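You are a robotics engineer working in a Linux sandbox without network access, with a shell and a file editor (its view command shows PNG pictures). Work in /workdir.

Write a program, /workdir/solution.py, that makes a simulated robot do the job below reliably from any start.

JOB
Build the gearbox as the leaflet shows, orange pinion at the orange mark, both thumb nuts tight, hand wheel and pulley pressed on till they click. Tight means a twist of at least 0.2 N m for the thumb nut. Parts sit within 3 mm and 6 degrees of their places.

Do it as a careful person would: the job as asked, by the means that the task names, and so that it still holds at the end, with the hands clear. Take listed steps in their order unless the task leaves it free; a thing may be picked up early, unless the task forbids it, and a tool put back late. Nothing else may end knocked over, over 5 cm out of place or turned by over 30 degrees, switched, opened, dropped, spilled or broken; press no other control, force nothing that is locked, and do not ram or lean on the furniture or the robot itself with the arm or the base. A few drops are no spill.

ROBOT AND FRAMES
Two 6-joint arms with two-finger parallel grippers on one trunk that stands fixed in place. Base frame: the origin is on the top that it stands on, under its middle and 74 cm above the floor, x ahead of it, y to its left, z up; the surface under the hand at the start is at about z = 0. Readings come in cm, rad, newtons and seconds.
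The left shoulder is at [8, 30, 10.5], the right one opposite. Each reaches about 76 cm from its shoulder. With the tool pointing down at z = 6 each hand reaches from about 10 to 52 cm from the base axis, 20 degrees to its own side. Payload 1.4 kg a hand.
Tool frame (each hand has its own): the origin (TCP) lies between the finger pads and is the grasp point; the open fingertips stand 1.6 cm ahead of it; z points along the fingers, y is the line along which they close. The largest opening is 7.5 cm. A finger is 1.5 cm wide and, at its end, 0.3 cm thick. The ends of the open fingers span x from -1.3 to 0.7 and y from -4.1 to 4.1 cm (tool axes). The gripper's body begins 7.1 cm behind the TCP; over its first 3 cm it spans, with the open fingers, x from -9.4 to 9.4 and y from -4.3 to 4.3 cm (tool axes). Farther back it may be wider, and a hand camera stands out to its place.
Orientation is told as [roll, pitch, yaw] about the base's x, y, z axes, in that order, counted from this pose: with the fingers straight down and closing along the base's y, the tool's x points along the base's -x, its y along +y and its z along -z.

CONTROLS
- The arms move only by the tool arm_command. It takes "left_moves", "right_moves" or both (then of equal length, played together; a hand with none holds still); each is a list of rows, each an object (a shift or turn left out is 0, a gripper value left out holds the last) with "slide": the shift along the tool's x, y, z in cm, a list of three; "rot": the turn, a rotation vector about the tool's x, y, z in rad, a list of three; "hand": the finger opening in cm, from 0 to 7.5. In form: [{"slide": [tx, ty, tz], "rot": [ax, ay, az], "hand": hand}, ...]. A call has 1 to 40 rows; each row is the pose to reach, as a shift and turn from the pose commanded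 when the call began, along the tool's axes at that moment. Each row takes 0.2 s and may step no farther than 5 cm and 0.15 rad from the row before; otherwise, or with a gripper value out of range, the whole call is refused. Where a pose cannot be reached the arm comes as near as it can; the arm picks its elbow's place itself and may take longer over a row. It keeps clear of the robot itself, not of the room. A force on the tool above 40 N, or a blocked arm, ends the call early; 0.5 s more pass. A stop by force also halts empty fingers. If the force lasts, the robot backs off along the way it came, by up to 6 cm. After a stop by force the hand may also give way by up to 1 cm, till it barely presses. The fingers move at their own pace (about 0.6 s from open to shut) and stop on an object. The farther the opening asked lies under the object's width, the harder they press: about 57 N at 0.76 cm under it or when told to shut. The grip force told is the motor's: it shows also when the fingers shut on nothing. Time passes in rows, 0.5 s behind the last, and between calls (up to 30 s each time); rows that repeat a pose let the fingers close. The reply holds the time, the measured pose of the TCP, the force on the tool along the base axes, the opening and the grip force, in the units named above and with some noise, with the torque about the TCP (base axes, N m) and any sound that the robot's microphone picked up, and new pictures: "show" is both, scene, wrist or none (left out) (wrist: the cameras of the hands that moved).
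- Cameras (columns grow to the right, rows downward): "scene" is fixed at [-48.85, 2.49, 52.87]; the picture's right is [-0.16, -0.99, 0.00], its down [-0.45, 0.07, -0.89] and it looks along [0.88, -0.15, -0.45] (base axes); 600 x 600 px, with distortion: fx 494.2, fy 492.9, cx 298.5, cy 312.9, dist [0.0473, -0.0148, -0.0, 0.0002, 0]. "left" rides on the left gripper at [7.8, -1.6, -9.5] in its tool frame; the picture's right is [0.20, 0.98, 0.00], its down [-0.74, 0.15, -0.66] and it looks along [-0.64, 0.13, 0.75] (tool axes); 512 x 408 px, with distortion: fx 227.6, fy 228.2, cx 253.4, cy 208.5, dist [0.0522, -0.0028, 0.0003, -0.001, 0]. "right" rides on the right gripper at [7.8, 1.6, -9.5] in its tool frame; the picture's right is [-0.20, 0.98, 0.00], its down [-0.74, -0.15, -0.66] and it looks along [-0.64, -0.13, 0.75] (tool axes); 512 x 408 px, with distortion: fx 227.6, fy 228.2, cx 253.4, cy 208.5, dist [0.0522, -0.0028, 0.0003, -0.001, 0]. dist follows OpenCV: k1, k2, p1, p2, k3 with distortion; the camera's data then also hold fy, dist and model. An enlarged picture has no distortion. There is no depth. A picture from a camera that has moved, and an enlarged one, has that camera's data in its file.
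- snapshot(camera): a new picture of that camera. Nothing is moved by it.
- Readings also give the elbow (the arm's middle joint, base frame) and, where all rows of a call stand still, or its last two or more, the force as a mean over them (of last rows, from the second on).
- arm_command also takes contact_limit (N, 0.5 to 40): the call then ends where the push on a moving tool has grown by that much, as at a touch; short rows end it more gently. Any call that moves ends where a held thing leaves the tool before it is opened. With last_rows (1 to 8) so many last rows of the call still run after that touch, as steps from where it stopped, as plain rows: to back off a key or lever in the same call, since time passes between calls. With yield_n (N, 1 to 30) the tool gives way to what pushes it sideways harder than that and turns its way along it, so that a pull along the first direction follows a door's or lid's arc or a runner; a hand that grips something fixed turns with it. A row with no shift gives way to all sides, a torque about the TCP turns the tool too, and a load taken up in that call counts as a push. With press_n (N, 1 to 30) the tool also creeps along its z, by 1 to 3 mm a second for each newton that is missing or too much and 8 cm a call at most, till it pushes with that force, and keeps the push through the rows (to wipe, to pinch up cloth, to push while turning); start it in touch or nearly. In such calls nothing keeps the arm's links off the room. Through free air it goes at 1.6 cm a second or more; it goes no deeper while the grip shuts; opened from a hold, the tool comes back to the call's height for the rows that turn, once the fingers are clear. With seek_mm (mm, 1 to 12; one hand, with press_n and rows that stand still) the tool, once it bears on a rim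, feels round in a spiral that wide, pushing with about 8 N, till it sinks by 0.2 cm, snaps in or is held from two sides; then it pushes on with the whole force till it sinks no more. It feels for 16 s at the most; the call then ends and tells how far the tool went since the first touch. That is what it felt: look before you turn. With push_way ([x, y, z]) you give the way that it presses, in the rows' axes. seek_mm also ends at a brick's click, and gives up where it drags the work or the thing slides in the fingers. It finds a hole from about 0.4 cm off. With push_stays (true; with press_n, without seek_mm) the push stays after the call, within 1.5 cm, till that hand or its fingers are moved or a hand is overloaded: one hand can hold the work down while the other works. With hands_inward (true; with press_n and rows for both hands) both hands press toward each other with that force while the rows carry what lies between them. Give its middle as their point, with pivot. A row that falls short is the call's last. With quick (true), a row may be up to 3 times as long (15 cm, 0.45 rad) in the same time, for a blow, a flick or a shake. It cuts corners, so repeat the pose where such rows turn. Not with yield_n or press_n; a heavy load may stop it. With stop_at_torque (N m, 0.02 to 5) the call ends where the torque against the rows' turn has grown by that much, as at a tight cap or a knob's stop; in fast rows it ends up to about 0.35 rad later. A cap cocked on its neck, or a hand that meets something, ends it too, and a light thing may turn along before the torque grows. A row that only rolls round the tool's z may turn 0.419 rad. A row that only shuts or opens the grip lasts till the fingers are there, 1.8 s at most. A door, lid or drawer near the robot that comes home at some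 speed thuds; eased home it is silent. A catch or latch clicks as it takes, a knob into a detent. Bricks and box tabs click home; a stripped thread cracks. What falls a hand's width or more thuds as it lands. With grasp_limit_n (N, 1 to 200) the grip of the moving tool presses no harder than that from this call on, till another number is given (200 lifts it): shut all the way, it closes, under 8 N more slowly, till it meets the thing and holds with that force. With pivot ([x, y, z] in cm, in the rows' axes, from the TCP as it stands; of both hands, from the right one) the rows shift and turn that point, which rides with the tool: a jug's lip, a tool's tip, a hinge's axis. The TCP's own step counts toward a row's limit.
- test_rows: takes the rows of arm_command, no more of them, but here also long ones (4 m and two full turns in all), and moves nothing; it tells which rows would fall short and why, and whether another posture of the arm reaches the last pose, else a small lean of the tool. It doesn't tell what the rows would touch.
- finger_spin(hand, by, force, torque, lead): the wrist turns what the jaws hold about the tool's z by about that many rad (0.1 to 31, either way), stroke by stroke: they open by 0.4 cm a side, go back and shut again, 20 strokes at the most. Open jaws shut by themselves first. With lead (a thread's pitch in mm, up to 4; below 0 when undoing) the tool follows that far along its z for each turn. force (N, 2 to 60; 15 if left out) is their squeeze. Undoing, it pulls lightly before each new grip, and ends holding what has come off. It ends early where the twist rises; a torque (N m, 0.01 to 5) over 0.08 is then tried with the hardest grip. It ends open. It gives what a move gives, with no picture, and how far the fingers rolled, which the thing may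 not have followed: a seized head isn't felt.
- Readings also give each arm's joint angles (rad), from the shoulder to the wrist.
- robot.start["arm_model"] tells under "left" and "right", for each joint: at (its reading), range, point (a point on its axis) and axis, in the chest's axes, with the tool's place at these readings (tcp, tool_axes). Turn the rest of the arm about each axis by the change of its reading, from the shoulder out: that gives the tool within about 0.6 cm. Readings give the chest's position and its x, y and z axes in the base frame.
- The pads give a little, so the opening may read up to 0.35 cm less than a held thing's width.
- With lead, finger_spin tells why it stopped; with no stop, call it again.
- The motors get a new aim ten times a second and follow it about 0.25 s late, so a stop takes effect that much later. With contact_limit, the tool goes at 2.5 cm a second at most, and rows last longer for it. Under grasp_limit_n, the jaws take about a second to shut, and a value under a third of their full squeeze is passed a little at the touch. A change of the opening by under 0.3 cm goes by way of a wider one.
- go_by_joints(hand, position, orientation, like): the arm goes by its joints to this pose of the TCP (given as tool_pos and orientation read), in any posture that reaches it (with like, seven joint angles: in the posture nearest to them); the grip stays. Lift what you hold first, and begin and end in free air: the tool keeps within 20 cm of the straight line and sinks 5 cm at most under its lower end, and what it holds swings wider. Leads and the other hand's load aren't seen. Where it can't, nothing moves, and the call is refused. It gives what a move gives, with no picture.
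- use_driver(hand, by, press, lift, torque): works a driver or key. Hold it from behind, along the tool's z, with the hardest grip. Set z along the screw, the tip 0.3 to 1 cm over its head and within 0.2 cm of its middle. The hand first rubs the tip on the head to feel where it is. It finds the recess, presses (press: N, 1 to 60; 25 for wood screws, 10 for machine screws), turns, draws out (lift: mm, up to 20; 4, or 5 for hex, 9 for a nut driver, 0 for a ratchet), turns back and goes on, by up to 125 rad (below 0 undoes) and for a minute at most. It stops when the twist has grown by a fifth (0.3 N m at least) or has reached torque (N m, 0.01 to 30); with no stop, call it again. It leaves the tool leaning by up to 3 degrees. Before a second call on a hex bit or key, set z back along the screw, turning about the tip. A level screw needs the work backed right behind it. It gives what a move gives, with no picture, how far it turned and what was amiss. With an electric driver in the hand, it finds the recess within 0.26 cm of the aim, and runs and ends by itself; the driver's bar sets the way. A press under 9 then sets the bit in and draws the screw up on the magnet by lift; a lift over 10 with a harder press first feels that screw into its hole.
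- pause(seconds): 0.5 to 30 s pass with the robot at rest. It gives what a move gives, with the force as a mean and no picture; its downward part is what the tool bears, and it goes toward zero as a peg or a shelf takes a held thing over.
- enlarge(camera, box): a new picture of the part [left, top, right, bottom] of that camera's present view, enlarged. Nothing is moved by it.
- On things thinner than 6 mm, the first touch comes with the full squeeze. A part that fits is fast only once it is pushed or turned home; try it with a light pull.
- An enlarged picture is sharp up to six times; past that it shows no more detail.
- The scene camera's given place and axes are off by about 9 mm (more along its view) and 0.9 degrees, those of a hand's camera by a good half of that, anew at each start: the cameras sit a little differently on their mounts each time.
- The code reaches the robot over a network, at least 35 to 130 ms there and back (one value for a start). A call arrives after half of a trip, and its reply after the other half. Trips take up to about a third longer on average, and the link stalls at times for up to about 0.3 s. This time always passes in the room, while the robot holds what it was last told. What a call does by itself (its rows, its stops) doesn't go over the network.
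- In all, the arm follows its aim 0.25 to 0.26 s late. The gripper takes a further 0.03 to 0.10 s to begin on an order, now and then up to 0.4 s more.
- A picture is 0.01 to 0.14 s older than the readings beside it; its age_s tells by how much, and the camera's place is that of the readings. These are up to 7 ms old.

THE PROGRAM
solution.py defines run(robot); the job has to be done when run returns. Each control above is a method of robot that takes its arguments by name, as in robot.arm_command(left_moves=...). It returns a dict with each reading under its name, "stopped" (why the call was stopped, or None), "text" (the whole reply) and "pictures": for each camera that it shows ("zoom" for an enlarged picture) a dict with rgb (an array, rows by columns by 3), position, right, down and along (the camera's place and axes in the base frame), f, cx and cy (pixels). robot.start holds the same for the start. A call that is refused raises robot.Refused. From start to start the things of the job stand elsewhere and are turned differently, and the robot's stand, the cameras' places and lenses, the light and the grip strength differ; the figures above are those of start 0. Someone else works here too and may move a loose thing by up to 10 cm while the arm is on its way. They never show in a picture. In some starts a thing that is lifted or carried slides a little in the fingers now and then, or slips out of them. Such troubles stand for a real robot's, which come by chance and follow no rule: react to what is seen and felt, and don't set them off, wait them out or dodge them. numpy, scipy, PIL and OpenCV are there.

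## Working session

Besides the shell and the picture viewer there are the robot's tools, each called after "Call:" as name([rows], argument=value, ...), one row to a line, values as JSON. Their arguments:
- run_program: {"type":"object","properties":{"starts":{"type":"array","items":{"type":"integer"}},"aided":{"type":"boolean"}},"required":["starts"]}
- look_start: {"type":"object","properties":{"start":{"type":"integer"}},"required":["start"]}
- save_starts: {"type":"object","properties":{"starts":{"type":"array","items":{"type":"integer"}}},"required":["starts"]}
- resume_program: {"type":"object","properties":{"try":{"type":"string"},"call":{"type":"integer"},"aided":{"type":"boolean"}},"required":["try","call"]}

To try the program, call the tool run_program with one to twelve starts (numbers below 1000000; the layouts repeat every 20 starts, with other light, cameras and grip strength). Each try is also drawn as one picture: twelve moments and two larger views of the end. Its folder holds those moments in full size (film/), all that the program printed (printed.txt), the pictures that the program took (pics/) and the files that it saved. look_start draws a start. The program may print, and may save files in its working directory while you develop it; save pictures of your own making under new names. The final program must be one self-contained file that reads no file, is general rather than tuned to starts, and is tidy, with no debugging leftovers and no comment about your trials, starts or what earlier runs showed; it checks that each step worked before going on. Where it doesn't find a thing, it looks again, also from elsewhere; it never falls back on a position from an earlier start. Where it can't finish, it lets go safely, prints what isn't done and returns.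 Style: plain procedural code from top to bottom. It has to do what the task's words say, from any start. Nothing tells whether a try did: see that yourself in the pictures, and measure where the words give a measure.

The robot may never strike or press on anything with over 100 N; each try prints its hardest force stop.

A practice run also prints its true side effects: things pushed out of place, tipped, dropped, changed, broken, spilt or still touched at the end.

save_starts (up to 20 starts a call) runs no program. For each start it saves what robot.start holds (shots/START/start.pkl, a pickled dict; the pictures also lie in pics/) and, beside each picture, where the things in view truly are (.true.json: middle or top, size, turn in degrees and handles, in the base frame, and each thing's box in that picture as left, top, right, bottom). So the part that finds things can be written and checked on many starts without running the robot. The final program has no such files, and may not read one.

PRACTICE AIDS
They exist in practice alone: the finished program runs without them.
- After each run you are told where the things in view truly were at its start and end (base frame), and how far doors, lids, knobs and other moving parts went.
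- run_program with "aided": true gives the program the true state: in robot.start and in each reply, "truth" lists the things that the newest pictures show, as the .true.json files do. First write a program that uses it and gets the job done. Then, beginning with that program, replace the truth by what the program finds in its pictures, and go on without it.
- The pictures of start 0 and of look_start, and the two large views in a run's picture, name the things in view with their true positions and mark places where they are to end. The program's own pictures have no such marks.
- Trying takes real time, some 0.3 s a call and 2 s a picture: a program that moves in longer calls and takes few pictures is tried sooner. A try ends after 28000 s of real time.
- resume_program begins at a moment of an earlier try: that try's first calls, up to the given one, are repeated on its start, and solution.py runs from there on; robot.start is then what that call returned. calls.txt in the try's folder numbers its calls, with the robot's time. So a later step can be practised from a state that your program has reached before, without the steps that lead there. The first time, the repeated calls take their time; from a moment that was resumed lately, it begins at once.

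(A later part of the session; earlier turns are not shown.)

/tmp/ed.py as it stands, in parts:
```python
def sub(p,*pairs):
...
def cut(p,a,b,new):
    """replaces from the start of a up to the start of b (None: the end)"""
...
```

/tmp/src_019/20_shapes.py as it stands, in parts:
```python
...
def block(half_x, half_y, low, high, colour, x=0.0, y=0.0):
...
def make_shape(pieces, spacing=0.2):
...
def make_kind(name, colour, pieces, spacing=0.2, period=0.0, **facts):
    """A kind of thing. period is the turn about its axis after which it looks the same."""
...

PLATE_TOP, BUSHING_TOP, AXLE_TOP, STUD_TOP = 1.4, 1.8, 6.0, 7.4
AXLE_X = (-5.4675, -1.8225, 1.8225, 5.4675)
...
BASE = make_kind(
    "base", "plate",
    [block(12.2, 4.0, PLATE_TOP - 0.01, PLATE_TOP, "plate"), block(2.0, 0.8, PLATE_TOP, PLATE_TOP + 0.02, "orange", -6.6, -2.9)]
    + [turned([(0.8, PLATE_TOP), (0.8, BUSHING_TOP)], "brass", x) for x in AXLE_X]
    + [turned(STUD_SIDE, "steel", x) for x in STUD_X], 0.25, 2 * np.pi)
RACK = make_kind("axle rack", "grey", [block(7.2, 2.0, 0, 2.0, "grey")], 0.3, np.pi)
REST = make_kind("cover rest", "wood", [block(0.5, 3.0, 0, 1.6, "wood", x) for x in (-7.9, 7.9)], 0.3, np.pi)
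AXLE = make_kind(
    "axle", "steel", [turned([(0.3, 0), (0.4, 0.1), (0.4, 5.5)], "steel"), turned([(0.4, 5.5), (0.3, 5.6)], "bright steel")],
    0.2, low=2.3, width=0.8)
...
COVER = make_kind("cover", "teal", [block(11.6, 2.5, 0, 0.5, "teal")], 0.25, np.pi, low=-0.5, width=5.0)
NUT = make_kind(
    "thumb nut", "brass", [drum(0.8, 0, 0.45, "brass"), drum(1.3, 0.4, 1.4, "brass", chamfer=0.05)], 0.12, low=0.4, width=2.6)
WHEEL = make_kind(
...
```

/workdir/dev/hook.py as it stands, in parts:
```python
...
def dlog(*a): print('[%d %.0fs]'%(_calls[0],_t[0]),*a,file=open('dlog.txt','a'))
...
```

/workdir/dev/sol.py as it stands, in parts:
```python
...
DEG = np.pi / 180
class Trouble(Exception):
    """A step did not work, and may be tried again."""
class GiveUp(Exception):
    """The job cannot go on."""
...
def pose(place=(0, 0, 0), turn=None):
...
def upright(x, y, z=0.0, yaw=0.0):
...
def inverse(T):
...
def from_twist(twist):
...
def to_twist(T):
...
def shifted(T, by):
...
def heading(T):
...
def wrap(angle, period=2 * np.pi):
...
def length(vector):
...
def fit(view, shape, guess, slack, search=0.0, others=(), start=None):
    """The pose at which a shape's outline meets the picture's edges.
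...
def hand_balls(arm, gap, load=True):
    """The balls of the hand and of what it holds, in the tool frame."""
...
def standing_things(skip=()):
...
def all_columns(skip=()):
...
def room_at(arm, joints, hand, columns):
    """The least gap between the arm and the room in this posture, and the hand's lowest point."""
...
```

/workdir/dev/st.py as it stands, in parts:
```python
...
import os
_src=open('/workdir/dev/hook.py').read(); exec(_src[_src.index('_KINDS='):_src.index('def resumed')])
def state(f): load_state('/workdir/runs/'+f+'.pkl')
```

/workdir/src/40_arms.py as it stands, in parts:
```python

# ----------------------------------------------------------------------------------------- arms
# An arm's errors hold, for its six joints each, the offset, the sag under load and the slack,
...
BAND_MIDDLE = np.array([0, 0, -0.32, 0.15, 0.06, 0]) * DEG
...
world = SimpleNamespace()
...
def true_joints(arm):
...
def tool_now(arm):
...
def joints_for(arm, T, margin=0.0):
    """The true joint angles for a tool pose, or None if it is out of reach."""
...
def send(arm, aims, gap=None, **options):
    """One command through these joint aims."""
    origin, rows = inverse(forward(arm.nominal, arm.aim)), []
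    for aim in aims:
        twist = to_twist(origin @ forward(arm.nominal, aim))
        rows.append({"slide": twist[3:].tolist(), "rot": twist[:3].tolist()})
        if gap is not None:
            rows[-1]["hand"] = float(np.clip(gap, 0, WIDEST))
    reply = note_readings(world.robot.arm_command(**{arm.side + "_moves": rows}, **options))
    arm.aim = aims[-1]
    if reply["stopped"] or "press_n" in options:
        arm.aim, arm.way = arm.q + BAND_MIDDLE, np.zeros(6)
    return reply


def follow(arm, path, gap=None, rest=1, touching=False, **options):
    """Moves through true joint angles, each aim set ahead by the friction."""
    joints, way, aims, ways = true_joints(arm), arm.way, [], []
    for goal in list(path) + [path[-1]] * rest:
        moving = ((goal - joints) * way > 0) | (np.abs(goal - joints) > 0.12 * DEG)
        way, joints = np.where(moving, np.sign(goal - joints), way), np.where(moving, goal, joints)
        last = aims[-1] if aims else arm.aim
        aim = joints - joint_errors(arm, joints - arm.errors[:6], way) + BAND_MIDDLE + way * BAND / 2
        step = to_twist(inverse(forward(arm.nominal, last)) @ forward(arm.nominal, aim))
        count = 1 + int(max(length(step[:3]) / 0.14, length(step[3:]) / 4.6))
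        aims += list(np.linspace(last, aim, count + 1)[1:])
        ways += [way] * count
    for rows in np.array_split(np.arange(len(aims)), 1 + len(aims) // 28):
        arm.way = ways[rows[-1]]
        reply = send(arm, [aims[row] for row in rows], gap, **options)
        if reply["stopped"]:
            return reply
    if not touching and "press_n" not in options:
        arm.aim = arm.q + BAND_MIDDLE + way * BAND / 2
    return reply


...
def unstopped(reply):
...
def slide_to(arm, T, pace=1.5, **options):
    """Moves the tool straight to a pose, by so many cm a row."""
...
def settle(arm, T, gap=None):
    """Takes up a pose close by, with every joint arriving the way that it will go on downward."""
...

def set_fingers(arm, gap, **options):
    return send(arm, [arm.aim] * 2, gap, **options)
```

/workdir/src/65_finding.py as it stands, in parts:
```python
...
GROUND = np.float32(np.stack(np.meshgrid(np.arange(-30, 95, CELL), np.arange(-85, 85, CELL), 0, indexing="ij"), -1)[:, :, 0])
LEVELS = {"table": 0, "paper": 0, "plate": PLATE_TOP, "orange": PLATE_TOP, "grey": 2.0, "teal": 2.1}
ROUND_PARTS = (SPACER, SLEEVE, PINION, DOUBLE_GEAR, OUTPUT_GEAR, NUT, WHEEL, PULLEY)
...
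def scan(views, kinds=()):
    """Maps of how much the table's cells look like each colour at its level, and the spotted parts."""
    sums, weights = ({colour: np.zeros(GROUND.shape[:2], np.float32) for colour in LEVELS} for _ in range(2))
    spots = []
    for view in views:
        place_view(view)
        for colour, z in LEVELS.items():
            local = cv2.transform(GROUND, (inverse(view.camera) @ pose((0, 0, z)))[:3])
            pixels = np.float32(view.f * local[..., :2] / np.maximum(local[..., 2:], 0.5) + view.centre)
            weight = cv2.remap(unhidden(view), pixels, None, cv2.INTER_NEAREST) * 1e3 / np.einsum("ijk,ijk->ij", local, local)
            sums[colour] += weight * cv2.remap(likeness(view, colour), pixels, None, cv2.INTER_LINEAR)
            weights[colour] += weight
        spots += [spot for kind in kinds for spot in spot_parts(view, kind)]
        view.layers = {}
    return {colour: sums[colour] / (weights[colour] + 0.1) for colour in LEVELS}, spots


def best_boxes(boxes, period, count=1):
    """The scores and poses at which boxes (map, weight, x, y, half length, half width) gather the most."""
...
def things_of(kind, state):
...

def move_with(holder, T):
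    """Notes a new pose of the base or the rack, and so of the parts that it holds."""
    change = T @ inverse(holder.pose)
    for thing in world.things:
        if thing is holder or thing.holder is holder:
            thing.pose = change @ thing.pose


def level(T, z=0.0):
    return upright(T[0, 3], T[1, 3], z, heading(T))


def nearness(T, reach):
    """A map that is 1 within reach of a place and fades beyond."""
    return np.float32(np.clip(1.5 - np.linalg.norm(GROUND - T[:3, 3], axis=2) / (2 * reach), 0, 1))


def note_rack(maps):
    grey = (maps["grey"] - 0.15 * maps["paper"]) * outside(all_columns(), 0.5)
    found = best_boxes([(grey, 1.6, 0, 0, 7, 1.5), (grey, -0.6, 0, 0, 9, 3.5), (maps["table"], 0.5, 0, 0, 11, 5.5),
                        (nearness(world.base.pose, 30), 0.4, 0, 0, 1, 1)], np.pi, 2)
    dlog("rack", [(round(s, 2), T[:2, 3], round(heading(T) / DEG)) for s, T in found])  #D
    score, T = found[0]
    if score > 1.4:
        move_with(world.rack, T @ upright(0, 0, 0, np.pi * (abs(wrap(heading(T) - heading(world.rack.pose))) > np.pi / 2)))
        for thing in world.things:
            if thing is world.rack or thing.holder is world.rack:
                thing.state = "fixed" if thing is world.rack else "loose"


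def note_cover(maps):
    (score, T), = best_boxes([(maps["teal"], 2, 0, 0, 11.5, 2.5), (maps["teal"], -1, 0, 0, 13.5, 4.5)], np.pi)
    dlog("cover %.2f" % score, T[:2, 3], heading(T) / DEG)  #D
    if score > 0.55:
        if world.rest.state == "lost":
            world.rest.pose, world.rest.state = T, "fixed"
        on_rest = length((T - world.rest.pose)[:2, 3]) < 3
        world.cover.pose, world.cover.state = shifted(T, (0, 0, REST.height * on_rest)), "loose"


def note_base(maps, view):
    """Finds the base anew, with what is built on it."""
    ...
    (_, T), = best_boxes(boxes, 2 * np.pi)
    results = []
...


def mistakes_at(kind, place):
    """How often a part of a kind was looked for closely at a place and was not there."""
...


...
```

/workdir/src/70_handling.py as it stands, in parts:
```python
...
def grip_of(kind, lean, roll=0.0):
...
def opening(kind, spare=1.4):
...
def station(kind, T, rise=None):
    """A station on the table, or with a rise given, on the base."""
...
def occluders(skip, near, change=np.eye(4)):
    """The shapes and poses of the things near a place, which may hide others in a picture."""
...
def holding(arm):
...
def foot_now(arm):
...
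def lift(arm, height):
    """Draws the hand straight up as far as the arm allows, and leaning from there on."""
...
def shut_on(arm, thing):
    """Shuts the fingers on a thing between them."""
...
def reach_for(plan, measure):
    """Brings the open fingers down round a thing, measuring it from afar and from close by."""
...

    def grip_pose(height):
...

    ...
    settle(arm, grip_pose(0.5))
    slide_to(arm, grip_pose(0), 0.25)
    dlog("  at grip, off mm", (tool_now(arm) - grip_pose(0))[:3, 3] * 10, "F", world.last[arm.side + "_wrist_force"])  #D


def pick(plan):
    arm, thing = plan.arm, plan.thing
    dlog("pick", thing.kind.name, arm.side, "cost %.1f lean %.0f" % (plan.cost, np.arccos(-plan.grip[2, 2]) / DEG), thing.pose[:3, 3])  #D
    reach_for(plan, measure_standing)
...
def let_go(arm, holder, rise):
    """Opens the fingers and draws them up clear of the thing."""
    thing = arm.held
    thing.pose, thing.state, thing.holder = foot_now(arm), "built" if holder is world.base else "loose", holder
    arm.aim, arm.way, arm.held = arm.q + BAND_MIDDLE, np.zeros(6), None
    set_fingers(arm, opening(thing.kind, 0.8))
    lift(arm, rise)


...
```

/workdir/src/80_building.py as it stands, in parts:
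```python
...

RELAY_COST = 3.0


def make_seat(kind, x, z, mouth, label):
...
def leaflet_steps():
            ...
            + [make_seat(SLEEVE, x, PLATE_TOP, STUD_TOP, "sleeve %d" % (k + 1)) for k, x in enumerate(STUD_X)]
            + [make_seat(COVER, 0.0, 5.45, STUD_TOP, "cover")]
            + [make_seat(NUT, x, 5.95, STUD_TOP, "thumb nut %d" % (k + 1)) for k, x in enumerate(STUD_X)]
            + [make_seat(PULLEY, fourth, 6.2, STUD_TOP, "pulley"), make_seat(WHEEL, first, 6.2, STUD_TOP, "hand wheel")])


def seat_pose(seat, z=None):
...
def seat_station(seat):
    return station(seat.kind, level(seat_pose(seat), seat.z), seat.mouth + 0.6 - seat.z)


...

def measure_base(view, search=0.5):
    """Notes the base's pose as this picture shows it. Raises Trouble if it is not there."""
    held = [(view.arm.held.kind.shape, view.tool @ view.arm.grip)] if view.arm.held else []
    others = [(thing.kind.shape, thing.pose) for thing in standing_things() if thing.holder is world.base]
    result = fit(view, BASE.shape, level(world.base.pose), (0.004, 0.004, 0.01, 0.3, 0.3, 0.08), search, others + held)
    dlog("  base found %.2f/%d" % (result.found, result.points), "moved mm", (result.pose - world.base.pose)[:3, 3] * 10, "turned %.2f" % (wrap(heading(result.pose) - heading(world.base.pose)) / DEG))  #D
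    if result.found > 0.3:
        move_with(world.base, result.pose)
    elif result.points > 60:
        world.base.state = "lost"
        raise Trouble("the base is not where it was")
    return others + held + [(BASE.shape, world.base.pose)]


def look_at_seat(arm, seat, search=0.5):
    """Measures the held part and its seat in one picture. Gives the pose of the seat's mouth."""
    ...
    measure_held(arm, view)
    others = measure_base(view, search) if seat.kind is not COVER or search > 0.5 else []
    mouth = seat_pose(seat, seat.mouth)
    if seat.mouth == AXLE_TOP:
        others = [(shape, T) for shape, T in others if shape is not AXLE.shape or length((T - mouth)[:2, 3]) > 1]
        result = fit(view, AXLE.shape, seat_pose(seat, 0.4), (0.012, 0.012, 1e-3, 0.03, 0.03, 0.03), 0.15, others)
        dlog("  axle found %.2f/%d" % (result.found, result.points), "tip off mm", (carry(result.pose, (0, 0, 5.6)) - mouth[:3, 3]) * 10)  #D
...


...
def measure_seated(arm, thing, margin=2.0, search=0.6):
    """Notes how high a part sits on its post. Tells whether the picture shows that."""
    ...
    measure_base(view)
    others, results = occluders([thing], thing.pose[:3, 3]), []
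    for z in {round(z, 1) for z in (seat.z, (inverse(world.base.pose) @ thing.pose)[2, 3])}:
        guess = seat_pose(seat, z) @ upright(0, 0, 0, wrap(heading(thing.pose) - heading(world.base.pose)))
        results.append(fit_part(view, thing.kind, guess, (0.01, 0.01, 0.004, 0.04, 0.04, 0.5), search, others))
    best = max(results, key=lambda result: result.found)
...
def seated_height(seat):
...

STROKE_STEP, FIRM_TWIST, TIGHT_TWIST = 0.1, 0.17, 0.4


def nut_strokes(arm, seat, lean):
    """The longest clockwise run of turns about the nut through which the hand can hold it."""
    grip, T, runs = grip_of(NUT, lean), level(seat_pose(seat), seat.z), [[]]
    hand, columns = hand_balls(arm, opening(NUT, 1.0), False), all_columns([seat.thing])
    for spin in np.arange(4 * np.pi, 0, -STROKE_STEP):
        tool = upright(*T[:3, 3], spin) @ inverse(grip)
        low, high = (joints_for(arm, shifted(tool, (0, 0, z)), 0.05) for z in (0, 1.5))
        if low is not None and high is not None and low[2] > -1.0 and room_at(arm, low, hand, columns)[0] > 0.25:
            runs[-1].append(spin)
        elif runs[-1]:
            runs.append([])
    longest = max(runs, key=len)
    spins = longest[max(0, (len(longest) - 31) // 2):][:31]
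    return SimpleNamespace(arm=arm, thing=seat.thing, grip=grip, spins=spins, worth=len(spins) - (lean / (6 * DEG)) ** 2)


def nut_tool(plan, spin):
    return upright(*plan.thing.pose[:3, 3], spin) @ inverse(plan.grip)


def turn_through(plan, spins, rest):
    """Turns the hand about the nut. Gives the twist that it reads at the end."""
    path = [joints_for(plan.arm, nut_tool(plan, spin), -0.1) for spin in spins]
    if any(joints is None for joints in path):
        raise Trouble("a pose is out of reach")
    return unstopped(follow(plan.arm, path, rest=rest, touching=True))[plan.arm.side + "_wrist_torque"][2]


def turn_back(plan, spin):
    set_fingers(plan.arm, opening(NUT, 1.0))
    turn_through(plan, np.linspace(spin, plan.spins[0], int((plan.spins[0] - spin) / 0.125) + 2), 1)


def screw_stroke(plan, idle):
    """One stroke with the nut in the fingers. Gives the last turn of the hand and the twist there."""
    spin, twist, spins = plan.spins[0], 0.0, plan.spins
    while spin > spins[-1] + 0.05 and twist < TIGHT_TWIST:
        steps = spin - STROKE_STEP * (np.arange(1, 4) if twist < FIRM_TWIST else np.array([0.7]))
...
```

```bash
cd /workdir; cp -r src /tmp/src_022; python3 - <<'E'
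exec(open('/workdir/dev/ed.py').read())
sub('src/20_shapes.py','PLATE_TOP, BUSHING_TOP, AXLE_TOP, STUD_TOP = 1.4, 1.8, 6.0, 7.4','PLATE_TOP, BUSHING_TOP, COVER_FOOT, COVER_TOP, AXLE_TOP, STUD_TOP = 1.4, 1.8, 5.45, 5.95, 6.0, 7.4')
sub('src/20_shapes.py','''RACK = make_kind("axle rack"''','''COVERED_BASE = make_shape(BASE.shape.pieces + [block(11.6, 2.5, COVER_FOOT, COVER_TOP, "teal")], 0.25)
RACK = make_kind("axle rack"''')
sub('src/20_shapes.py','0.12, low=0.4, width=2.6)','0.12, low=0.5, width=2.6)')
sub('src/40_arms.py','''def set_fingers(arm''','''def relax(arm):
    """Takes the pressure off what the hand touches."""
    arm.way = np.zeros(6)
    send(arm, [arm.q + BAND_MIDDLE])


def set_fingers(arm''')
cut('src/65_finding.py','def move_with(holder, T):','def level(T','''def move_with(holder, T):
    """Notes a new pose of the base or the rack, and so of the parts that it holds."""
    change = T @ inverse(holder.pose)
    for thing in world.things:
        if thing is holder or thing.holder is holder:
            thing.pose = from_twist(to_twist(change @ thing.pose))


''')
cut('src/65_finding.py','def note_base(maps, view):','def mistakes_at','''def base_in_view(view, guess, slack, search, others=()):
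    """The fit of the base, which has the cover for a landmark once that is on."""
    covered, change = all(seat.home for seat in world.seats if seat.kind is COVER), guess @ inverse(world.base.pose)
    built = [(thing.kind.shape, change @ thing.pose) for thing in standing_things([world.cover] * covered) if thing.holder is world.base]
    return fit(view, COVERED_BASE if covered else BASE.shape, guess, slack, search, built + list(others))


def note_base(maps, view):
    """Finds the base anew, with what is built on it."""
    covered = world.cover.holder is world.base
    boxes = [(maps["plate"] - maps["table"], 1, 0, 0, 12, 3.5), (maps["table"], 1, 0, 0, 14.5, 6.5),
             (maps["cover"], 2.0 * covered, 0, 0, 11.5, 2.5), (nearness(world.base.pose, 12), 1, 0, 0, 1, 1)]
    (_, T), = best_boxes(boxes, np.pi)
    result = base_in_view(view, turned_like(T, world.base.pose), (0.005, 0.005, 0.05, 1, 1, 0.1), 1.5)
    dlog("base anew %.2f/%d" % (result.found, result.points), result.pose[:2, 3], round(heading(result.pose) / DEG))  #D
    if result.found > 0.45 and result.points > 60:
        move_with(world.base, level(result.pose))
        world.base.state = "fixed"


''')
sub('src/65_finding.py','''def nearness(T, reach):''','''def turned_like(T, other):
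    """The pose, or the same turned end for end, whichever heads more as the other does."""
    return T @ upright(0, 0, 0, np.pi * (abs(wrap(heading(T) - heading(other))) > np.pi / 2))


def nearness(T, reach):''')
sub('src/65_finding.py','move_with(world.rack, T @ upright(0, 0, 0, np.pi * (abs(wrap(heading(T) - heading(world.rack.pose))) > np.pi / 2)))','move_with(world.rack, turned_like(T, world.rack.pose))')
sub('src/65_finding.py','''LEVELS = {"table": 0, "paper": 0, "plate": PLATE_TOP, "orange": PLATE_TOP, "grey": 2.0, "teal": 2.1}''',
 '''MAPS = {"table": ("table", 0), "paper": ("paper", 0), "plate": ("plate", PLATE_TOP), "rack": ("grey", RACK.height),
        "resting cover": ("teal", REST.height + COVER.height), "cover": ("teal", COVER_TOP)}''')
sub('src/65_finding.py','''    sums, weights = ({colour: np.zeros(GROUND.shape[:2], np.float32) for colour in LEVELS} for _ in range(2))''','''    sums, weights = ({name: np.zeros(GROUND.shape[:2], np.float32) for name in MAPS} for _ in range(2))''')
sub('src/65_finding.py','for colour, z in LEVELS.items():','for name, (colour, z) in MAPS.items():')
sub('src/65_finding.py','sums[colour] += weight','sums[name] += weight','weights[colour] += weight','weights[name] += weight')
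sub('src/65_finding.py','{colour: sums[colour] / (weights[colour] + 0.1) for colour in LEVELS}','{name: sums[name] / (weights[name] + 0.1) for name in MAPS}')
sub('src/65_finding.py','grey = (maps["grey"] -','grey = (maps["rack"] -')
sub('src/65_finding.py','''    (score, T), = best_boxes([(maps["teal"], 2, 0, 0, 11.5, 2.5), (maps["teal"], -1, 0, 0, 13.5, 4.5)], np.pi)''','''    teal = maps["resting cover"]
    (score, T), = best_boxes([(teal, 2, 0, 0, 11.5, 2.5), (teal, -1, 0, 0, 13.5, 4.5)], np.pi)''')
sub('src/70_handling.py','''    thing = arm.held
    thing.pose, thing.state, thing.holder = foot_now(arm), "built" if holder is world.base else "loose", holder
    arm.aim, arm.way, arm.held = arm.q + BAND_MIDDLE, np.zeros(6), None
''','''    relax(arm)
    thing = arm.held
    thing.pose, thing.state, thing.holder = foot_now(arm), "built" if holder is world.base else "loose", holder
    arm.held = None
''')
sub('src/70_handling.py','''    slide_to(arm, grip_pose(0), 0.25)
''','''    slide_to(arm, grip_pose(0), 0.25)
    if length((tool_now(arm) - grip_pose(0))[:3, 3]) > 0.2:
        dlog("  near grip, off mm", (tool_now(arm) - grip_pose(0))[:3, 3] * 10, "F", world.last[arm.side + "_wrist_force"])  #D
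        slide_to(arm, grip_pose(0), 0.15)
''','''world.last[arm.side + "_wrist_force"])  #D


def pick''','''world.last[arm.side + "_wrist_force"])  #D
    if length((tool_now(arm) - grip_pose(0))[:3, 3]) > 0.5:
        raise Trouble("the fingers do not get round the " + kind.name)


def pick''')
sub('src/80_building.py','make_seat(COVER, 0.0, 5.45,','make_seat(COVER, 0.0, COVER_FOOT,','make_seat(NUT, x, 5.95,','make_seat(NUT, x, COVER_TOP,')
sub('src/80_building.py','''    return station(seat.kind, level(seat_pose(seat), seat.z), seat.mouth + 0.6 - seat.z)''','''    z = NUT_START if seat.kind is NUT else seat.z
    return station(seat.kind, seat_pose(seat, z), seat.mouth + 0.6 - z)''')
sub('src/80_building.py','RELAY_COST = 3.0\n','RELAY_COST = 3.0\nNUT_START = 6.7\n')
cut('src/80_building.py','def measure_base(view','def look_at_seat','''def measure_base(view, search=0.5):
    """Notes the base's pose as this picture shows it. Raises Trouble if it is not there."""
    held = [(view.arm.held.kind.shape, view.tool @ view.arm.grip)] if view.arm.held else []
    result = base_in_view(view, level(world.base.pose), (0.004, 0.004, 0.01, 0.3, 0.3, 0.08), search, held)
    dlog("  base found %.2f/%d" % (result.found, result.points), "moved mm", (result.pose - world.base.pose)[:3, 3] * 10, "turned %.2f" % (wrap(heading(result.pose) - heading(world.base.pose)) / DEG))  #D
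    if result.found > 0.35:
        move_with(world.base, result.pose)
    elif result.points > 60:
        world.base.state = "lost"
        raise Trouble("the base is not where it was")


''')
sub('src/80_building.py','''    others = measure_base(view, search) if seat.kind is not COVER or search > 0.5 else []
''','''    if seat.kind is not COVER or search > 0.5:
        measure_base(view, search)
''','''        others = [(shape, T) for shape, T in others if shape is not AXLE.shape or length((T - mouth)[:2, 3]) > 1]
''','''        axles = [thing for thing in things_of(AXLE, "built") if length((thing.pose - mouth)[:2, 3]) < 1]
        others = occluders(axles, mouth[:3, 3]) + [(seat.kind.shape, view.tool @ arm.grip)]
''')
sub('src/80_building.py','''    others, results = occluders([thing], thing.pose[:3, 3]), []
''','''    others, play = ([], 0.2) if seat.z > COVER_FOOT else (occluders([thing], thing.pose[:3, 3]), 0.04)
    results = []
''','(0.01, 0.01, 0.004, 0.04, 0.04, 0.5), search, others))','(0.01, 0.01, 0.004, play, play, 0.5), search, others))')
cut('src/80_building.py','STROKE_STEP, FIRM_TWIST','# ----------------------------------------------------------------------------------','''STROKE_STEP, FIRM_TWIST, TIGHT_TWIST = 0.1, 0.17, 0.4
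LEAD = 0.125 / (2 * np.pi)


def nut_strokes(arm, seat, lean):
    """The longest clockwise run of turns about the nut through which the hand can hold it."""
    grip, runs = grip_of(NUT, lean), [[]]
    hand, columns = hand_balls(arm, opening(NUT, 1.0), False), all_columns([seat.thing])
    for spin in np.arange(4 * np.pi, 0, -STROKE_STEP):
        tool = upright(*seat_pose(seat)[:3, 3], spin) @ inverse(grip)
        low, high = (joints_for(arm, shifted(tool, (0, 0, z)), 0.05) for z in (0, 1.5))
        if low is not None and high is not None and low[2] > -1.0 and room_at(arm, low, hand, columns)[0] > 0.25:
            runs[-1].append(spin)
        elif runs[-1]:
            runs.append([])
    longest = max(runs, key=len)
    spins = longest[max(0, (len(longest) - 31) // 2):][:31]
    worth = len(spins) - (lean / (6 * DEG)) ** 2 - 6 * sum(arm is other for other, _ in world.failures)
    return SimpleNamespace(arm=arm, thing=seat.thing, grip=grip, spins=spins, worth=worth if len(spins) > 6 else -np.inf)


def turn_through(arm, nut, grip, spins, rest):
    """Turns the hand about the nut. Gives the twist that it reads at the end."""
    path = [joints_for(arm, upright(*nut.pose[:3, 3], spin) @ inverse(grip), -0.1) for spin in spins]
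    if any(joints is None for joints in path):
        raise Trouble("a pose is out of reach")
    return unstopped(follow(arm, path, rest=rest, touching=arm.held is nut))[arm.side + "_wrist_torque"][2]


def screw_stroke(plan, idle):
    """One stroke with the nut in the fingers, about the axis that they feel. Gives the last turn and the twist there."""
    arm, nut, spins = plan.arm, plan.thing, plan.spins
    settle(arm, upright(*nut.pose[:3, 3], spins[0]) @ inverse(plan.grip))
    shut_on(arm, nut)
    spin, twist, grip = spins[0], 0.0, pose(arm.grip[:3, 3] * (1, 0, 1), plan.grip[:3, :3])
    nut.pose = tool_now(arm) @ grip
    while spin > spins[-1] + 0.05 and twist < TIGHT_TWIST:
        steps = np.maximum(spin - STROKE_STEP * (np.arange(1, 4) if twist < FIRM_TWIST else np.array([0.7])), spins[-1])
        nut.pose[2, 3] -= LEAD * (spin - steps[-1])
        spin = steps[-1]
        twist = turn_through(arm, nut, grip, steps, 2) - np.interp(spin, *idle)
        world.twists.append(twist); world.drags.append(np.r_[(tool_now(arm) @ grip - nut.pose)[:3, 3] * 10, world.last[arm.side + "_wrist_force"]])  #D
        nut.pose[:2, 3] += 0.5 * (tool_now(arm) @ grip - nut.pose)[:2, 3]
        if not holding(arm):
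            raise Trouble("the thumb nut slipped out")
    relax(arm)
    nut.state, arm.held = "built", None
    set_fingers(arm, opening(NUT, 1.0))
    return spin, twist


def screw_down(seat):
    """Turns the nut down its stud, stroke by stroke, till it is tight on the cover."""
    plans = [nut_strokes(arm, seat, lean * DEG) for arm in world.arms for lean in (0, 8, -8, 16, 24)]
    plan = max(plans, key=lambda plan: plan.worth)
    if plan.worth == -np.inf:
        raise GiveUp("no hand can turn the " + seat.label)
    arm, nut, spins = plan.arm, seat.thing, plan.spins
    plan.tool = upright(*nut.pose[:3, 3], spins[0]) @ inverse(plan.grip)
    dlog("screw", arm.side, len(plan.spins), "lean %.0f" % (np.arccos(-plan.grip[2, 2]) / DEG))  #D
    reach_for(plan, measure_seated)
    idle = [(spins[:mark + 3][-1], turn_through(arm, nut, plan.grip, spins[mark:mark + 3], 2)) for mark in range(1, len(spins), 3)]
    idle, spin, turned_by = np.transpose(idle[::-1]), spins[-1], 0.0
    dlog("  idle", idle[1][::-1])  #D
    while turned_by < 60:
        turn_through(arm, nut, plan.grip, np.linspace(spin, spins[0], int((spins[0] - spin) / 0.125) + 2), 1)
        if not measure_seated(arm, nut, 0.8, 0.4):
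            raise Trouble("the " + seat.label + " is not to be seen on its stud")
        world.twists, world.drags = [], []  #D
        spin, twist = screw_stroke(plan, idle)
        turned_by += spins[0] - spin
        dlog("  stroke %.1f" % turned_by, np.array(world.twists), "drag", np.abs(world.drags).max(0), "mean", np.mean(world.drags, 0))  #D
        if twist >= TIGHT_TWIST:
            lift(arm, 2.5)
            if measure_seated(arm, nut) and seated_height(seat) > 0.25:
                raise Trouble("the " + seat.label + " binds above the cover")
            return
    raise Trouble("the " + seat.label + " does not get tight")


''')
sub('src/80_building.py','''        arm.aim, arm.way = arm.q + BAND_MIDDLE, np.zeros(6)
        thing = arm.held''','''        relax(arm)
        thing = arm.held''')
sub('src/40_arms.py','''    if not touching and "press_n" not in options:
''','''    note_follow(arm, way, touching)  #D
    if not touching and "press_n" not in options:
''','''    joints, way, aims, ways = true_joints(arm), arm.way, [], []
''','''    joints, way, aims, ways = true_joints(arm), arm.way, [], []
    world.before = (arm.q, arm.way, arm.aim)  #D
''')
open('dev/hook.py','a').write('''def note_follow(arm,way,touching):
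    print(_calls[0],arm.side[0]=='l' and 1 or 0,int(touching),*np.round(np.r_[np.concatenate(world.before),arm.q,way,arm.aim],5),file=open('moves.txt','a'))
''')
E
cat >> dev/hook.py <<'E'
_load_state=load_state
def load_state(f):
    _load_state(f)
    for t in world.things:
        l,_,r=np.linalg.svd(t.pose[:3,:3]); t.pose=pose(t.pose[:3,3],l@r)
E
python3 dev/build.py dev/hook.py; grep -n "LEVELS\|maps\[" src/*.py | cut -c1-150
```

```text
2121 lines
src/65_finding.py:125:    table = maps["table"]
src/65_finding.py:126:    paper = (maps["paper"] - table) * outside(all_columns(), 1.0)
src/65_finding.py:163:    grey = (maps["rack"] - 0.15 * maps["paper"]) * outside(all_columns(), 0.5)
src/65_finding.py:164:    found = best_boxes([(grey, 1.6, 0, 0, 7, 1.5), (grey, -0.6, 0, 0, 9, 3.5), (maps["table"], 0.5, 0, 0, 11, 5.5),
src/65_finding.py:176:    teal = maps["resting cover"]
src/65_finding.py:196:    boxes = [(maps["plate"] - maps["table"], 1, 0, 0, 12, 3.5), (maps["table"], 1, 0, 0, 14.5, 6.5),
src/65_finding.py:197:             (maps["cover"], 2.0 * covered, 0, 0, 11.5, 2.5), (nearness(world.base.pose, 12), 1, 0, 0, 1, 1)]
src/70_handling.py:83:    bare = cv2.erode(cv2.blur(world.maps["table"], (3, 3)), np.ones((reach, reach))) > 0.55
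```

Call:
resume_program(try="022_start68", call=405)

```text
start 68: the program ran to its end; ended at 1580 s after 550 calls; force stops 0; side effects: none; picture: runs/024_start68/film.png
truly, at the start (base frame, cm): gearbox base middle [26.0, 7.7, 3.7], turned 100.0 degrees; steel axle middle [46.4, 30.3, 3.2], turned -104.0 degrees; steel axle middle [45.6, 26.8, 3.2], turned -104.0 degrees; steel axle middle [44.7, 23.3, 3.2], turned -104.0 degrees; steel axle middle [43.9, 19.8, 3.2], turned -104.0 degrees; short spacer middle [14.7, -2.9, 0.6], turned 117.0 degrees; short spacer middle [35.3, 1.1, 0.6], turned 124.0 degrees; short spacer middle [47.1, 12.6, 0.6], turned -58.0 degrees; short spacer middle [35.8, 5.6, 0.6], turned -23.0 degrees; pillar sleeve middle [31.0, 27.9, 2.0], turned -34.0 degrees; pillar sleeve middle [44.6, 36.4, 2.0], turned 39.0 degrees; input pinion middle [20.5, -21.1, 2.8], turned -116.0 degrees; double gear middle [34.3, -21.8, 1.2], turned -84.0 degrees; double gear middle [46.5, -33.4, 1.2], turned -67.0 degrees; output gear middle [27.2, -17.7, 1.6], turned -93.0 degrees; acrylic cover middle [47.2, -2.2, 1.9], turned -89.0 degrees
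truly, at the end (base frame, cm): gearbox base middle [26.0, 7.7, 3.7], turned 100.0 degrees; steel axle middle [26.4, 5.9, 3.2], turned 156.0 degrees; steel axle middle [25.7, 9.5, 3.2], turned -118.0 degrees; short spacer middle [26.4, 5.9, 4.8], turned -47.0 degrees; pillar sleeve middle [27.9, -2.4, 3.4], turned -82.0 degrees; pillar sleeve middle [24.2, 17.7, 3.4], turned 109.0 degrees; input pinion middle [27.0, 2.3, 4.6], turned -69.0 degrees; double gear middle [25.7, 9.5, 4.2], turned -32.0 degrees; double gear middle [26.4, 5.9, 3.0], turned 34.0 degrees; output gear middle [25.1, 13.1, 5.8], turned -59.0 degrees; acrylic cover middle [26.1, 7.7, 5.7], turned -80.0 degrees; thumb nut middle [27.9, -2.3, 6.6], turned -87.0 degrees; thumb nut middle [24.2, 17.7, 6.6], turned -43.0 degrees; hand wheel middle [27.0, 2.3, 7.8], turned 73.0 degrees; output pulley middle [25.1, 13.1, 6.9], turned 117.0 degrees; axis driver middle [28.0, -52.3, 2.0], turned -90.0 degrees
The gearbox is built.
[955 1580s] cpu 18
```

```bash
cd /workdir; cut -c1-200 runs/024_start68/dlog.txt | grep -v "base found" | head -150
```

```text
[405 0s] == thumb nut 1 cpu 1
[405 0s] pick thumb nut right cost 0.0 lean 0 [37.64 -7.83  0.  ]
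[407 678s]   stand thumb nut found 0.88/78 match 0.90 moved mm [-0.81  0.1   0.12] z 0.01
[410 681s]   stand thumb nut found 0.83/78 match 0.89 moved mm [0.18 0.4  0.31] z 0.04
[412 684s]   at grip, off mm [0.04 0.78 1.08] F [1.8, -0.1, 1.7]
[413 686s]   shut: gap 2.46 grip N 54.1
[416 690s]   held thumb nut found 0.89/45 wide 0.91 moved mm [-0.36  0.11  0.09] wide [-0.7   0.04  0.53] [-0.08 -0.33] gap 2.46
[419 693s]   held thumb nut found 0.89/45 wide 0.87 moved mm [-0.28  0.16  0.02] wide [ 0.02  0.17 -0.24] [0.12 1.07] gap 2.46
[419 693s]   hover miss mm [-0.48 -1.72  4.46] tilt [-0.06  0.53]
[420 696s]   hover miss mm [0.15 0.9  2.6 ] tilt [-0.14 -0.12]
[421 697s]   hover miss mm [-0.01  1.82  7.9 ] tilt [-0.08 -0.32]
[423 702s]   entered mm [-0.12 -0.5  -8.02] F [0.2, -0.1, 2.9]
[427 705s]   seated thumb nut 1 found 0.99/78 off mm [-0.2   0.19  6.06]
[427 705s] screw right 31 lean 0
[429 710s]   seated thumb nut 1 found 1.00/78 off mm [-0.27  0.48  7.7 ]
[432 713s]   seated thumb nut 1 found 0.97/78 off mm [-0.44  0.46  7.9 ]
[434 716s]   at grip, off mm [-0.08 -0.32 -1.37] F [3.1, 4.7, 1.1]
[444 732s]   idle [0.04 0.07 0.07 0.07 0.05 0.09 0.01 0.04 0.06 0.08]
[446 738s]   seated thumb nut 1 found 0.82/78 off mm [-0.27  0.55  7.63]
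[448 742s]   shut: gap 2.43 grip N 54.4
[460 759s]   stroke 3.0 [ 0.04  0.    0.01  0.04  0.04  0.01  0.08  0.03  0.02 -0.01] drag [0.47 0.5  0.19 5.7  6.9  4.3 ] mean [-0.06  0.09 -0.06 -0.41 -0.33 -0.83]
[462 765s]   seated thumb nut 1 found 0.87/78 off mm [-0.62  0.33  7.46]
[464 768s]   shut: gap 2.43 grip N 53.9
[476 786s]   stroke 6.0 [0.03 0.04 0.01 0.01 0.05 0.   0.08 0.07 0.04 0.04] drag [0.69 0.91 0.41 5.8  6.7  3.2 ] mean [-0.31  0.16 -0.14 -0.65 -0.47  0.05]
[478 792s]   seated thumb nut 1 found 0.86/78 off mm [-0.35  0.59  6.5 ]
[480 795s]   shut: gap 2.44 grip N 53.5
[492 813s]   stroke 9.0 [ 0.08  0.04  0.02  0.04  0.03 -0.01  0.07  0.05  0.02  0.01] drag [0.65 0.85 0.28 5.8  6.   3.3 ] mean [-0.22  0.08 -0.19  0.28  0.28  0.12]
[494 819s]   seated thumb nut 1 found 0.90/78 off mm [-0.41  0.59  6.01]
[496 822s]   shut: gap 2.45 grip N 53.6
[508 840s]   stroke 12.0 [0.03 0.02 0.04 0.02 0.08 0.   0.09 0.07 0.06 0.01] drag [0.81 0.6  0.48 6.5  6.5  3.5 ] mean [-0.2   0.12 -0.22  0.14  0.4  -0.06]
[510 846s]   seated thumb nut 1 found 0.83/78 off mm [-0.51  0.41  5.61]
[512 849s]   shut: gap 2.47 grip N 53.9
[524 866s]   stroke 15.0 [0.04 0.06 0.01 0.03 0.05 0.04 0.11 0.1  0.04 0.03] drag [0.78 0.9  0.31 6.5  6.6  4.6 ] mean [-0.23  0.2  -0.19 -0.58 -0.19 -1.15]
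[526 872s]   seated thumb nut 1 found 0.87/78 off mm [-0.28  0.39  4.77]
[528 875s]   shut: gap 2.42 grip N 53.5
[540 893s]   stroke 18.0 [ 0.05  0.    0.09 -0.01  0.03 -0.02  0.1   0.09  0.04  0.02] drag [0.52 0.84 0.38 6.   6.3  4.2 ] mean [-0.18  0.09 -0.23  0.05  0.18  0.26]
[542 899s]   seated thumb nut 1 found 0.88/78 off mm [-0.38  0.3   4.25]
[544 902s]   shut: gap 2.47 grip N 54.6
[556 920s]   stroke 21.0 [ 0.05  0.   -0.01 -0.01  0.06  0.01  0.06  0.03  0.04  0.03] drag [0.63 0.85 0.23 5.9  6.9  3.9 ] mean [-0.27  0.16 -0.02 -0.4  -0.39 -0.8 ]
[558 926s]   seated thumb nut 1 found 0.86/78 off mm [-0.38  0.32  3.7 ]
[560 929s]   shut: gap 2.44 grip N 53.6
[572 947s]   stroke 24.0 [0.03 0.03 0.02 0.   0.03 0.01 0.1  0.07 0.04 0.03] drag [0.57 0.74 0.52 5.4  7.1  4.1 ] mean [-0.2   0.16 -0.34 -0.07 -0.26  0.05]
[574 953s]   seated thumb nut 1 found 0.86/78 off mm [-0.24  0.39  2.93]
[576 956s]   shut: gap 2.44 grip N 53.9
[588 974s]   stroke 27.0 [0.05 0.02 0.04 0.01 0.02 0.05 0.09 0.04 0.07 0.  ] drag [0.52 0.65 0.4  6.2  6.6  3.3 ] mean [-0.05  0.08 -0.21 -0.81 -0.46 -0.6 ]
[590 980s]   seated thumb nut 1 found 0.83/78 off mm [-0.48  0.21  2.62]
[592 983s]   shut: gap 2.49 grip N 54.3
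[604 1000s]   stroke 30.0 [ 0.06  0.03  0.01  0.04  0.06  0.    0.07  0.01  0.06 -0.01] drag [0.52 0.75 0.24 5.9  6.2  3.7 ] mean [-0.1   0.05 -0.13 -1.03  0.02 -0.75]
[606 1006s]   seated thumb nut 1 found 0.83/78 off mm [-0.48  0.1   2.1 ]
[608 1009s]   shut: gap 2.45 grip N 53.8
[620 1027s]   stroke 33.0 [0.07 0.01 0.03 0.03 0.02 0.01 0.1  0.04 0.06 0.01] drag [0.57 0.69 0.27 5.4  6.2  3.5 ] mean [-0.11  0.01 -0.1  -0.52 -0.42 -0.35]
[622 1033s]   seated thumb nut 1 found 0.82/78 off mm [-0.46  0.16  1.44]
[624 1036s]   shut: gap 2.44 grip N 53.6
[636 1054s]   stroke 36.0 [ 0.03  0.01  0.04  0.03  0.03 -0.02  0.05  0.04  0.04  0.  ] drag [0.74 0.75 0.34 5.8  7.5  4.4 ] mean [-0.19  0.16 -0.16 -0.58 -1.51 -1.37]
[638 1060s]   seated thumb nut 1 found 0.79/78 off mm [-0.58 -0.04  1.  ]
[640 1063s]   shut: gap 2.44 grip N 54.4
[649 1076s]   stroke 38.1 [0.06 0.01 0.02 0.05 0.06 0.11 0.45] drag [0.59 0.75 0.17 4.8  6.   4.3 ] mean [-0.22 -0.05 -0.06 -1.87 -2.39 -1.87]
[651 1077s]   seated thumb nut 1 found 0.95/78 off mm [-0.04  0.33 -0.08]
[651 1077s] == thumb nut 2 cpu 8
[651 1077s] pick thumb nut right cost 1.4 lean 24 [ 46.5  -25.78   0.  ]
[653 1082s]   stand thumb nut found 0.95/82 match 0.94 moved mm [-2.52  0.89  0.38] z 0.04
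[656 1084s]   stand thumb nut found 0.92/89 match 0.96 moved mm [-0.16 -1.2  -0.15] z 0.02
[658 1088s]   near grip, off mm [0.96 1.35 1.95] F [-0.3, -1.2, 3.4]
[659 1089s]   at grip, off mm [-1.42 -0.88 -1.37] F [-0.5, -0.2, 2.1]
[660 1090s]   shut: gap 2.49 grip N 54.3
[663 1097s]   held thumb nut found 0.98/57 wide 0.97 moved mm [-0.72  0.07  0.19] wide [-1.06 -0.    0.65] [-0.14 -0.53] gap 2.49
[666 1100s]   held thumb nut found 0.89/55 wide 0.88 moved mm [-0.69  0.08  0.14] wide [-0.85  0.04  0.34] [-0.19 -0.55] gap 2.49
[666 1100s]   hover miss mm [ 1.84 -0.97  7.07] tilt [ 0.3  -0.45]
[667 1102s]   hover miss mm [-0.66 -1.03  3.98] tilt [0.09 0.02]
[668 1104s]   hover miss mm [ 0.93 -0.02  9.93] tilt [-0.46 -0.45]
[670 1109s]   entered mm [-0.16  0.84 -8.43] F [4.0, 9.4, 4.8]
[674 1112s]   seated thumb nut 2 found 0.97/88 off mm [ 1.33 -0.05  6.12]
[674 1112s] screw left 31 lean 0
[677 1121s]   seated thumb nut 2 found 0.86/78 off mm [0.44 0.74 6.59]
[680 1124s]   seated thumb nut 2 found 0.76/78 off mm [0.22 0.68 6.93]
[682 1128s]   at grip, off mm [-0.22  0.2  -0.57] F [0.9, -0.8, 2.3]
[692 1143s]   idle [0.02 0.1  0.05 0.08 0.08 0.07 0.02 0.06 0.06 0.09]
[694 1149s]   seated thumb nut 2 found 0.71/78 off mm [0.29 0.51 6.72]
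[696 1153s]   shut: gap 2.43 grip N 54.3
[708 1170s]   stroke 3.0 [ 0.09 -0.02  0.03 -0.02  0.01 -0.03  0.07  0.05  0.01  0.  ] drag [1.09 0.33 0.95 5.2  5.2  3.  ] mean [-0.27  0.1  -0.45  0.34  0.8  -1.36]
[710 1176s]   seated thumb nut 2 found 0.60/78 off mm [0.05 0.56 6.53]
[712 1179s]   shut: gap 2.45 grip N 54.2
[724 1197s]   stroke 6.0 [ 0.07 -0.02  0.03  0.03 -0.02 -0.02  0.06  0.02  0.01 -0.04] drag [0.4  0.52 1.13 5.1  3.8  3.8 ] mean [-0.1   0.   -0.66 -0.13 -0.6  -2.3 ]
[726 1203s]   seated thumb nut 2 found 0.83/78 off mm [0.6  0.47 5.1 ]
[728 1206s]   shut: gap 2.47 grip N 53.9
[740 1223s]   stroke 9.0 [ 0.07 -0.02  0.05  0.03  0.02  0.05  0.08  0.04  0.02 -0.03] drag [0.46 0.41 0.99 5.1  3.1  3.9 ] mean [-0.2   0.17 -0.56  0.42 -0.55 -2.78]
[742 1229s]   seated thumb nut 2 found 0.68/78 off mm [0.1  0.66 5.26]
[744 1232s]   shut: gap 2.48 grip N 54.1
[756 1250s]   stroke 12.0 [ 0.06 -0.03  0.02  0.01  0.   -0.01  0.07  0.01  0.04  0.03] drag [0.74 0.44 1.07 5.6  4.2  3.7 ] mean [ 0.05  0.18 -0.63  0.05 -0.84 -2.31]
[758 1256s]   seated thumb nut 2 found 0.69/78 off mm [0.21 0.5  4.41]
[760 1259s]   shut: gap 2.44 grip N 53.8
[772 1277s]   stroke 15.0 [ 0.06  0.03  0.03  0.    0.02  0.01  0.08  0.09 -0.   -0.01] drag [0.29 0.48 1.15 5.   4.   3.7 ] mean [-0.    0.09 -0.8  -0.12  0.21 -2.15]
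[774 1283s]   seated thumb nut 2 found 0.78/78 off mm [0.21 0.52 3.81]
[776 1286s]   shut: gap 2.45 grip N 53.5
[788 1304s]   stroke 18.0 [ 0.05  0.    0.03 -0.03  0.01  0.04  0.08  0.01  0.05  0.  ] drag [0.36 0.56 1.13 5.8  3.9  3.7 ] mean [-0.06  0.01 -0.55  0.17 -0.38 -2.07]
[790 1310s]   seated thumb nut 2 found 0.64/78 off mm [0.21 0.53 3.27]
[792 1313s]   shut: gap 2.44 grip N 54.8
[804 1330s]   stroke 21.0 [ 0.08  0.01  0.03 -0.01  0.01 -0.01  0.06 -0.01  0.02  0.  ] drag [0.45 0.7  1.25 6.1  4.1  3.5 ] mean [-0.16  0.21 -0.85  0.3  -0.01 -1.98]
[806 1336s]   seated thumb nut 2 found 0.71/78 off mm [0.16 0.48 2.68]
[808 1340s]   shut: gap 2.45 grip N 54.3
[820 1357s]   stroke 24.0 [ 0.05 -0.01  0.04  0.01  0.01  0.    0.06  0.    0.03  0.  ] drag [0.16 0.37 1.03 5.1  3.8  2.5 ] mean [ 0.04  0.1  -0.5   0.41 -0.11 -1.3 ]
[822 1363s]   seated thumb nut 2 found 0.67/78 off mm [0.05 0.63 2.35]
[824 1366s]   shut: gap 2.46 grip N 53.8
[836 1384s]   stroke 27.0 [ 0.04 -0.03  0.04  0.03  0.03  0.02  0.05  0.01  0.02  0.04] drag [0.38 0.32 0.99 5.6  2.9  4.2 ] mean [-0.07  0.15 -0.59  0.39  0.05 -1.92]
[838 1390s]   seated thumb nut 2 found 0.71/78 off mm [0.21 0.72 1.57]
[840 1393s]   shut: gap 2.47 grip N 53.5
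[852 1411s]   stroke 30.0 [ 0.05  0.    0.05  0.    0.03 -0.02  0.08  0.02  0.01  0.02] drag [0.43 0.42 0.9  5.3  3.7  2.9 ] mean [-0.16  0.13 -0.49  0.77 -0.95 -1.36]
[854 1417s]   seated thumb nut 2 found 0.76/78 off mm [-0.04  0.53  1.13]
[856 1420s]   shut: gap 2.44 grip N 53.6
[868 1438s]   stroke 33.0 [ 0.07 -0.01  0.04 -0.03  0.02 -0.01  0.04  0.01  0.06  0.02] drag [0.4  0.46 0.94 5.2  4.8  3.6 ] mean [-0.11  0.15 -0.56  0.3   0.15 -1.86]
[870 1444s]   seated thumb nut 2 found 0.63/78 off mm [0.14 0.5  0.41]
[872 1447s]   shut: gap 2.44 grip N 53.6
[884 1465s]   stroke 36.0 [ 0.08  0.    0.04  0.03  0.04  0.01  0.05  0.02  0.05 -0.01] drag [0.37 0.34 1.08 5.3  4.   5.1 ] mean [-0.07 -0.05 -0.67  0.51 -0.88 -2.29]
[886 1471s]   seated thumb nut 2 found 0.73/78 off mm [ 0.23  0.45 -0.31]
[888 1474s]   shut: gap 2.49 grip N 53.7
[898 1488s]   stroke 38.2 [ 0.05  0.    0.02 -0.02  0.02  0.07  0.3   0.42] drag [0.82 0.48 0.99 5.9  3.9  1.6 ] mean [ 0.01  0.24 -0.58 -0.75  0.41 -0.75]
[900 1490s]   seated thumb nut 2 found 0.97/78 off mm [-0.33  0.75 -0.72]
[900 1490s] == pulley cpu 14
[900 1490s] pick pulley right cost 2.2 lean 18 [ 32.46 -33.06   0.  ]
[902 1493s]   stand pulley found 0.91/78 match 0.96 moved mm [-0.35 -0.    0.69] z 0.07
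[905 1496s]   stand pulley found 0.90/79 match 0.96 moved mm [ 0.22 -0.13 -0.17] z 0.05
[907 1500s]   at grip, off mm [-1.14  0.93 -0.78] F [0.7, -0.7, 3.3]
[908 1501s]   shut: gap 3.66 grip N 54.0
[912 1513s]   held pulley found 0.95/56 wide 0.93 moved mm [-0.25 -0.04  0.09] wide [-0.32 -0.08  0.18] [-0.76 -0.38] gap 3.66
[915 1516s]   held pulley found 0.86/56 wide 0.86 moved mm [-0.24 -0.01  0.09] wide [-0.34 -0.05  0.23] [-0.71 -0.49] gap 3.66
[915 1516s]   hover miss mm [-0.47 -0.05  5.22] tilt [-0.08 -0.31]
[916 1519s]   entered mm [-0.69  1.63 -3.81] F [3.7, 5.1, 1.6]
[920 1522s]   held pulley found 0.84/56 wide 0.84 moved mm [-0.22 -0.02  0.04] wide [-0.29 -0.06  0.13] [-0.75 -0.38] gap 3.66
[920 1522s]   hover miss mm [ 0.66 -0.06  8.41] tilt [0.11 0.32]
[921 1524s]   hover miss mm [ 0.19  0.38 -1.47] tilt [0.34 0.42]
[922 1526s]   entered mm [  0.89   1.65 -11.07] F [5.0, 10.1, 2.1]
[923 1527s]   press mm [-0.01  1.36 -0.3 ] F [4.3, 8.7, 3.8] 
[924 1529s]   press mm [ 0.06  1.63 -0.6 ] F [0.4, 0.2, 4.5] 
[925 1530s]    !! ['heard: snap']
[925 1530s]   press mm [ 0.43  1.65 -1.64] F [2.1, 6.6, 8.2] snap
[929 1533s]   seated pulley found 0.96/79 off mm [ 1.13 -0.56 -1.45]
[929 1533s] == hand wheel cpu 16
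[929 1533s] pick hand wheel right cost 0.7 lean 6 [ 36.42 -41.72   0.  ]
[932 1541s]   stand hand wheel found 0.90/104 match 0.93 moved mm [0.91 1.56 1.1 ] z 0.11
[935 1544s]   stand hand wheel found 0.88/106 match 0.93 moved mm [-0.13 -1.38 -0.08] z 0.10
[937 1547s]   at grip, off mm [ 0.27 -0.2  -0.87] F [1.4, 0.3, 1.6]
[938 1548s]   shut: gap 5.22 grip N 53.9
[942 1557s]   held hand wheel found 0.78/87 wide 0.78 moved mm [ 0.37  0.15 -0.05] wide [ 0.42  0.15 -0.12] [-0.02  0.07] gap 5.22
[945 1561s]   held hand wheel found 0.84/87 wide 0.84 moved mm [ 0.43  0.19 -0.15] wide [ 0.48  0.19 -0.23] [0.02 0.22] gap 5.22
[945 1561s]   hover miss mm [-1.57  0.25  4.54] tilt [0.49 0.07]
[946 1563s]   hover miss mm [0.75 0.47 4.69] tilt [ 0.1  -0.01]
[947 1565s]   hover miss mm [-1.01 -4.6   0.43] tilt [0.48 1.16]
[949 1570s]   entered mm [-1.04 -0.07 -7.23] F [2.0, 0.6, 2.2]
[950 1571s]    !! ['heard: snap']
[950 1571s]   press mm [-0.8   0.18  0.12] F [-0.1, 2.4, 4.6] snap
```

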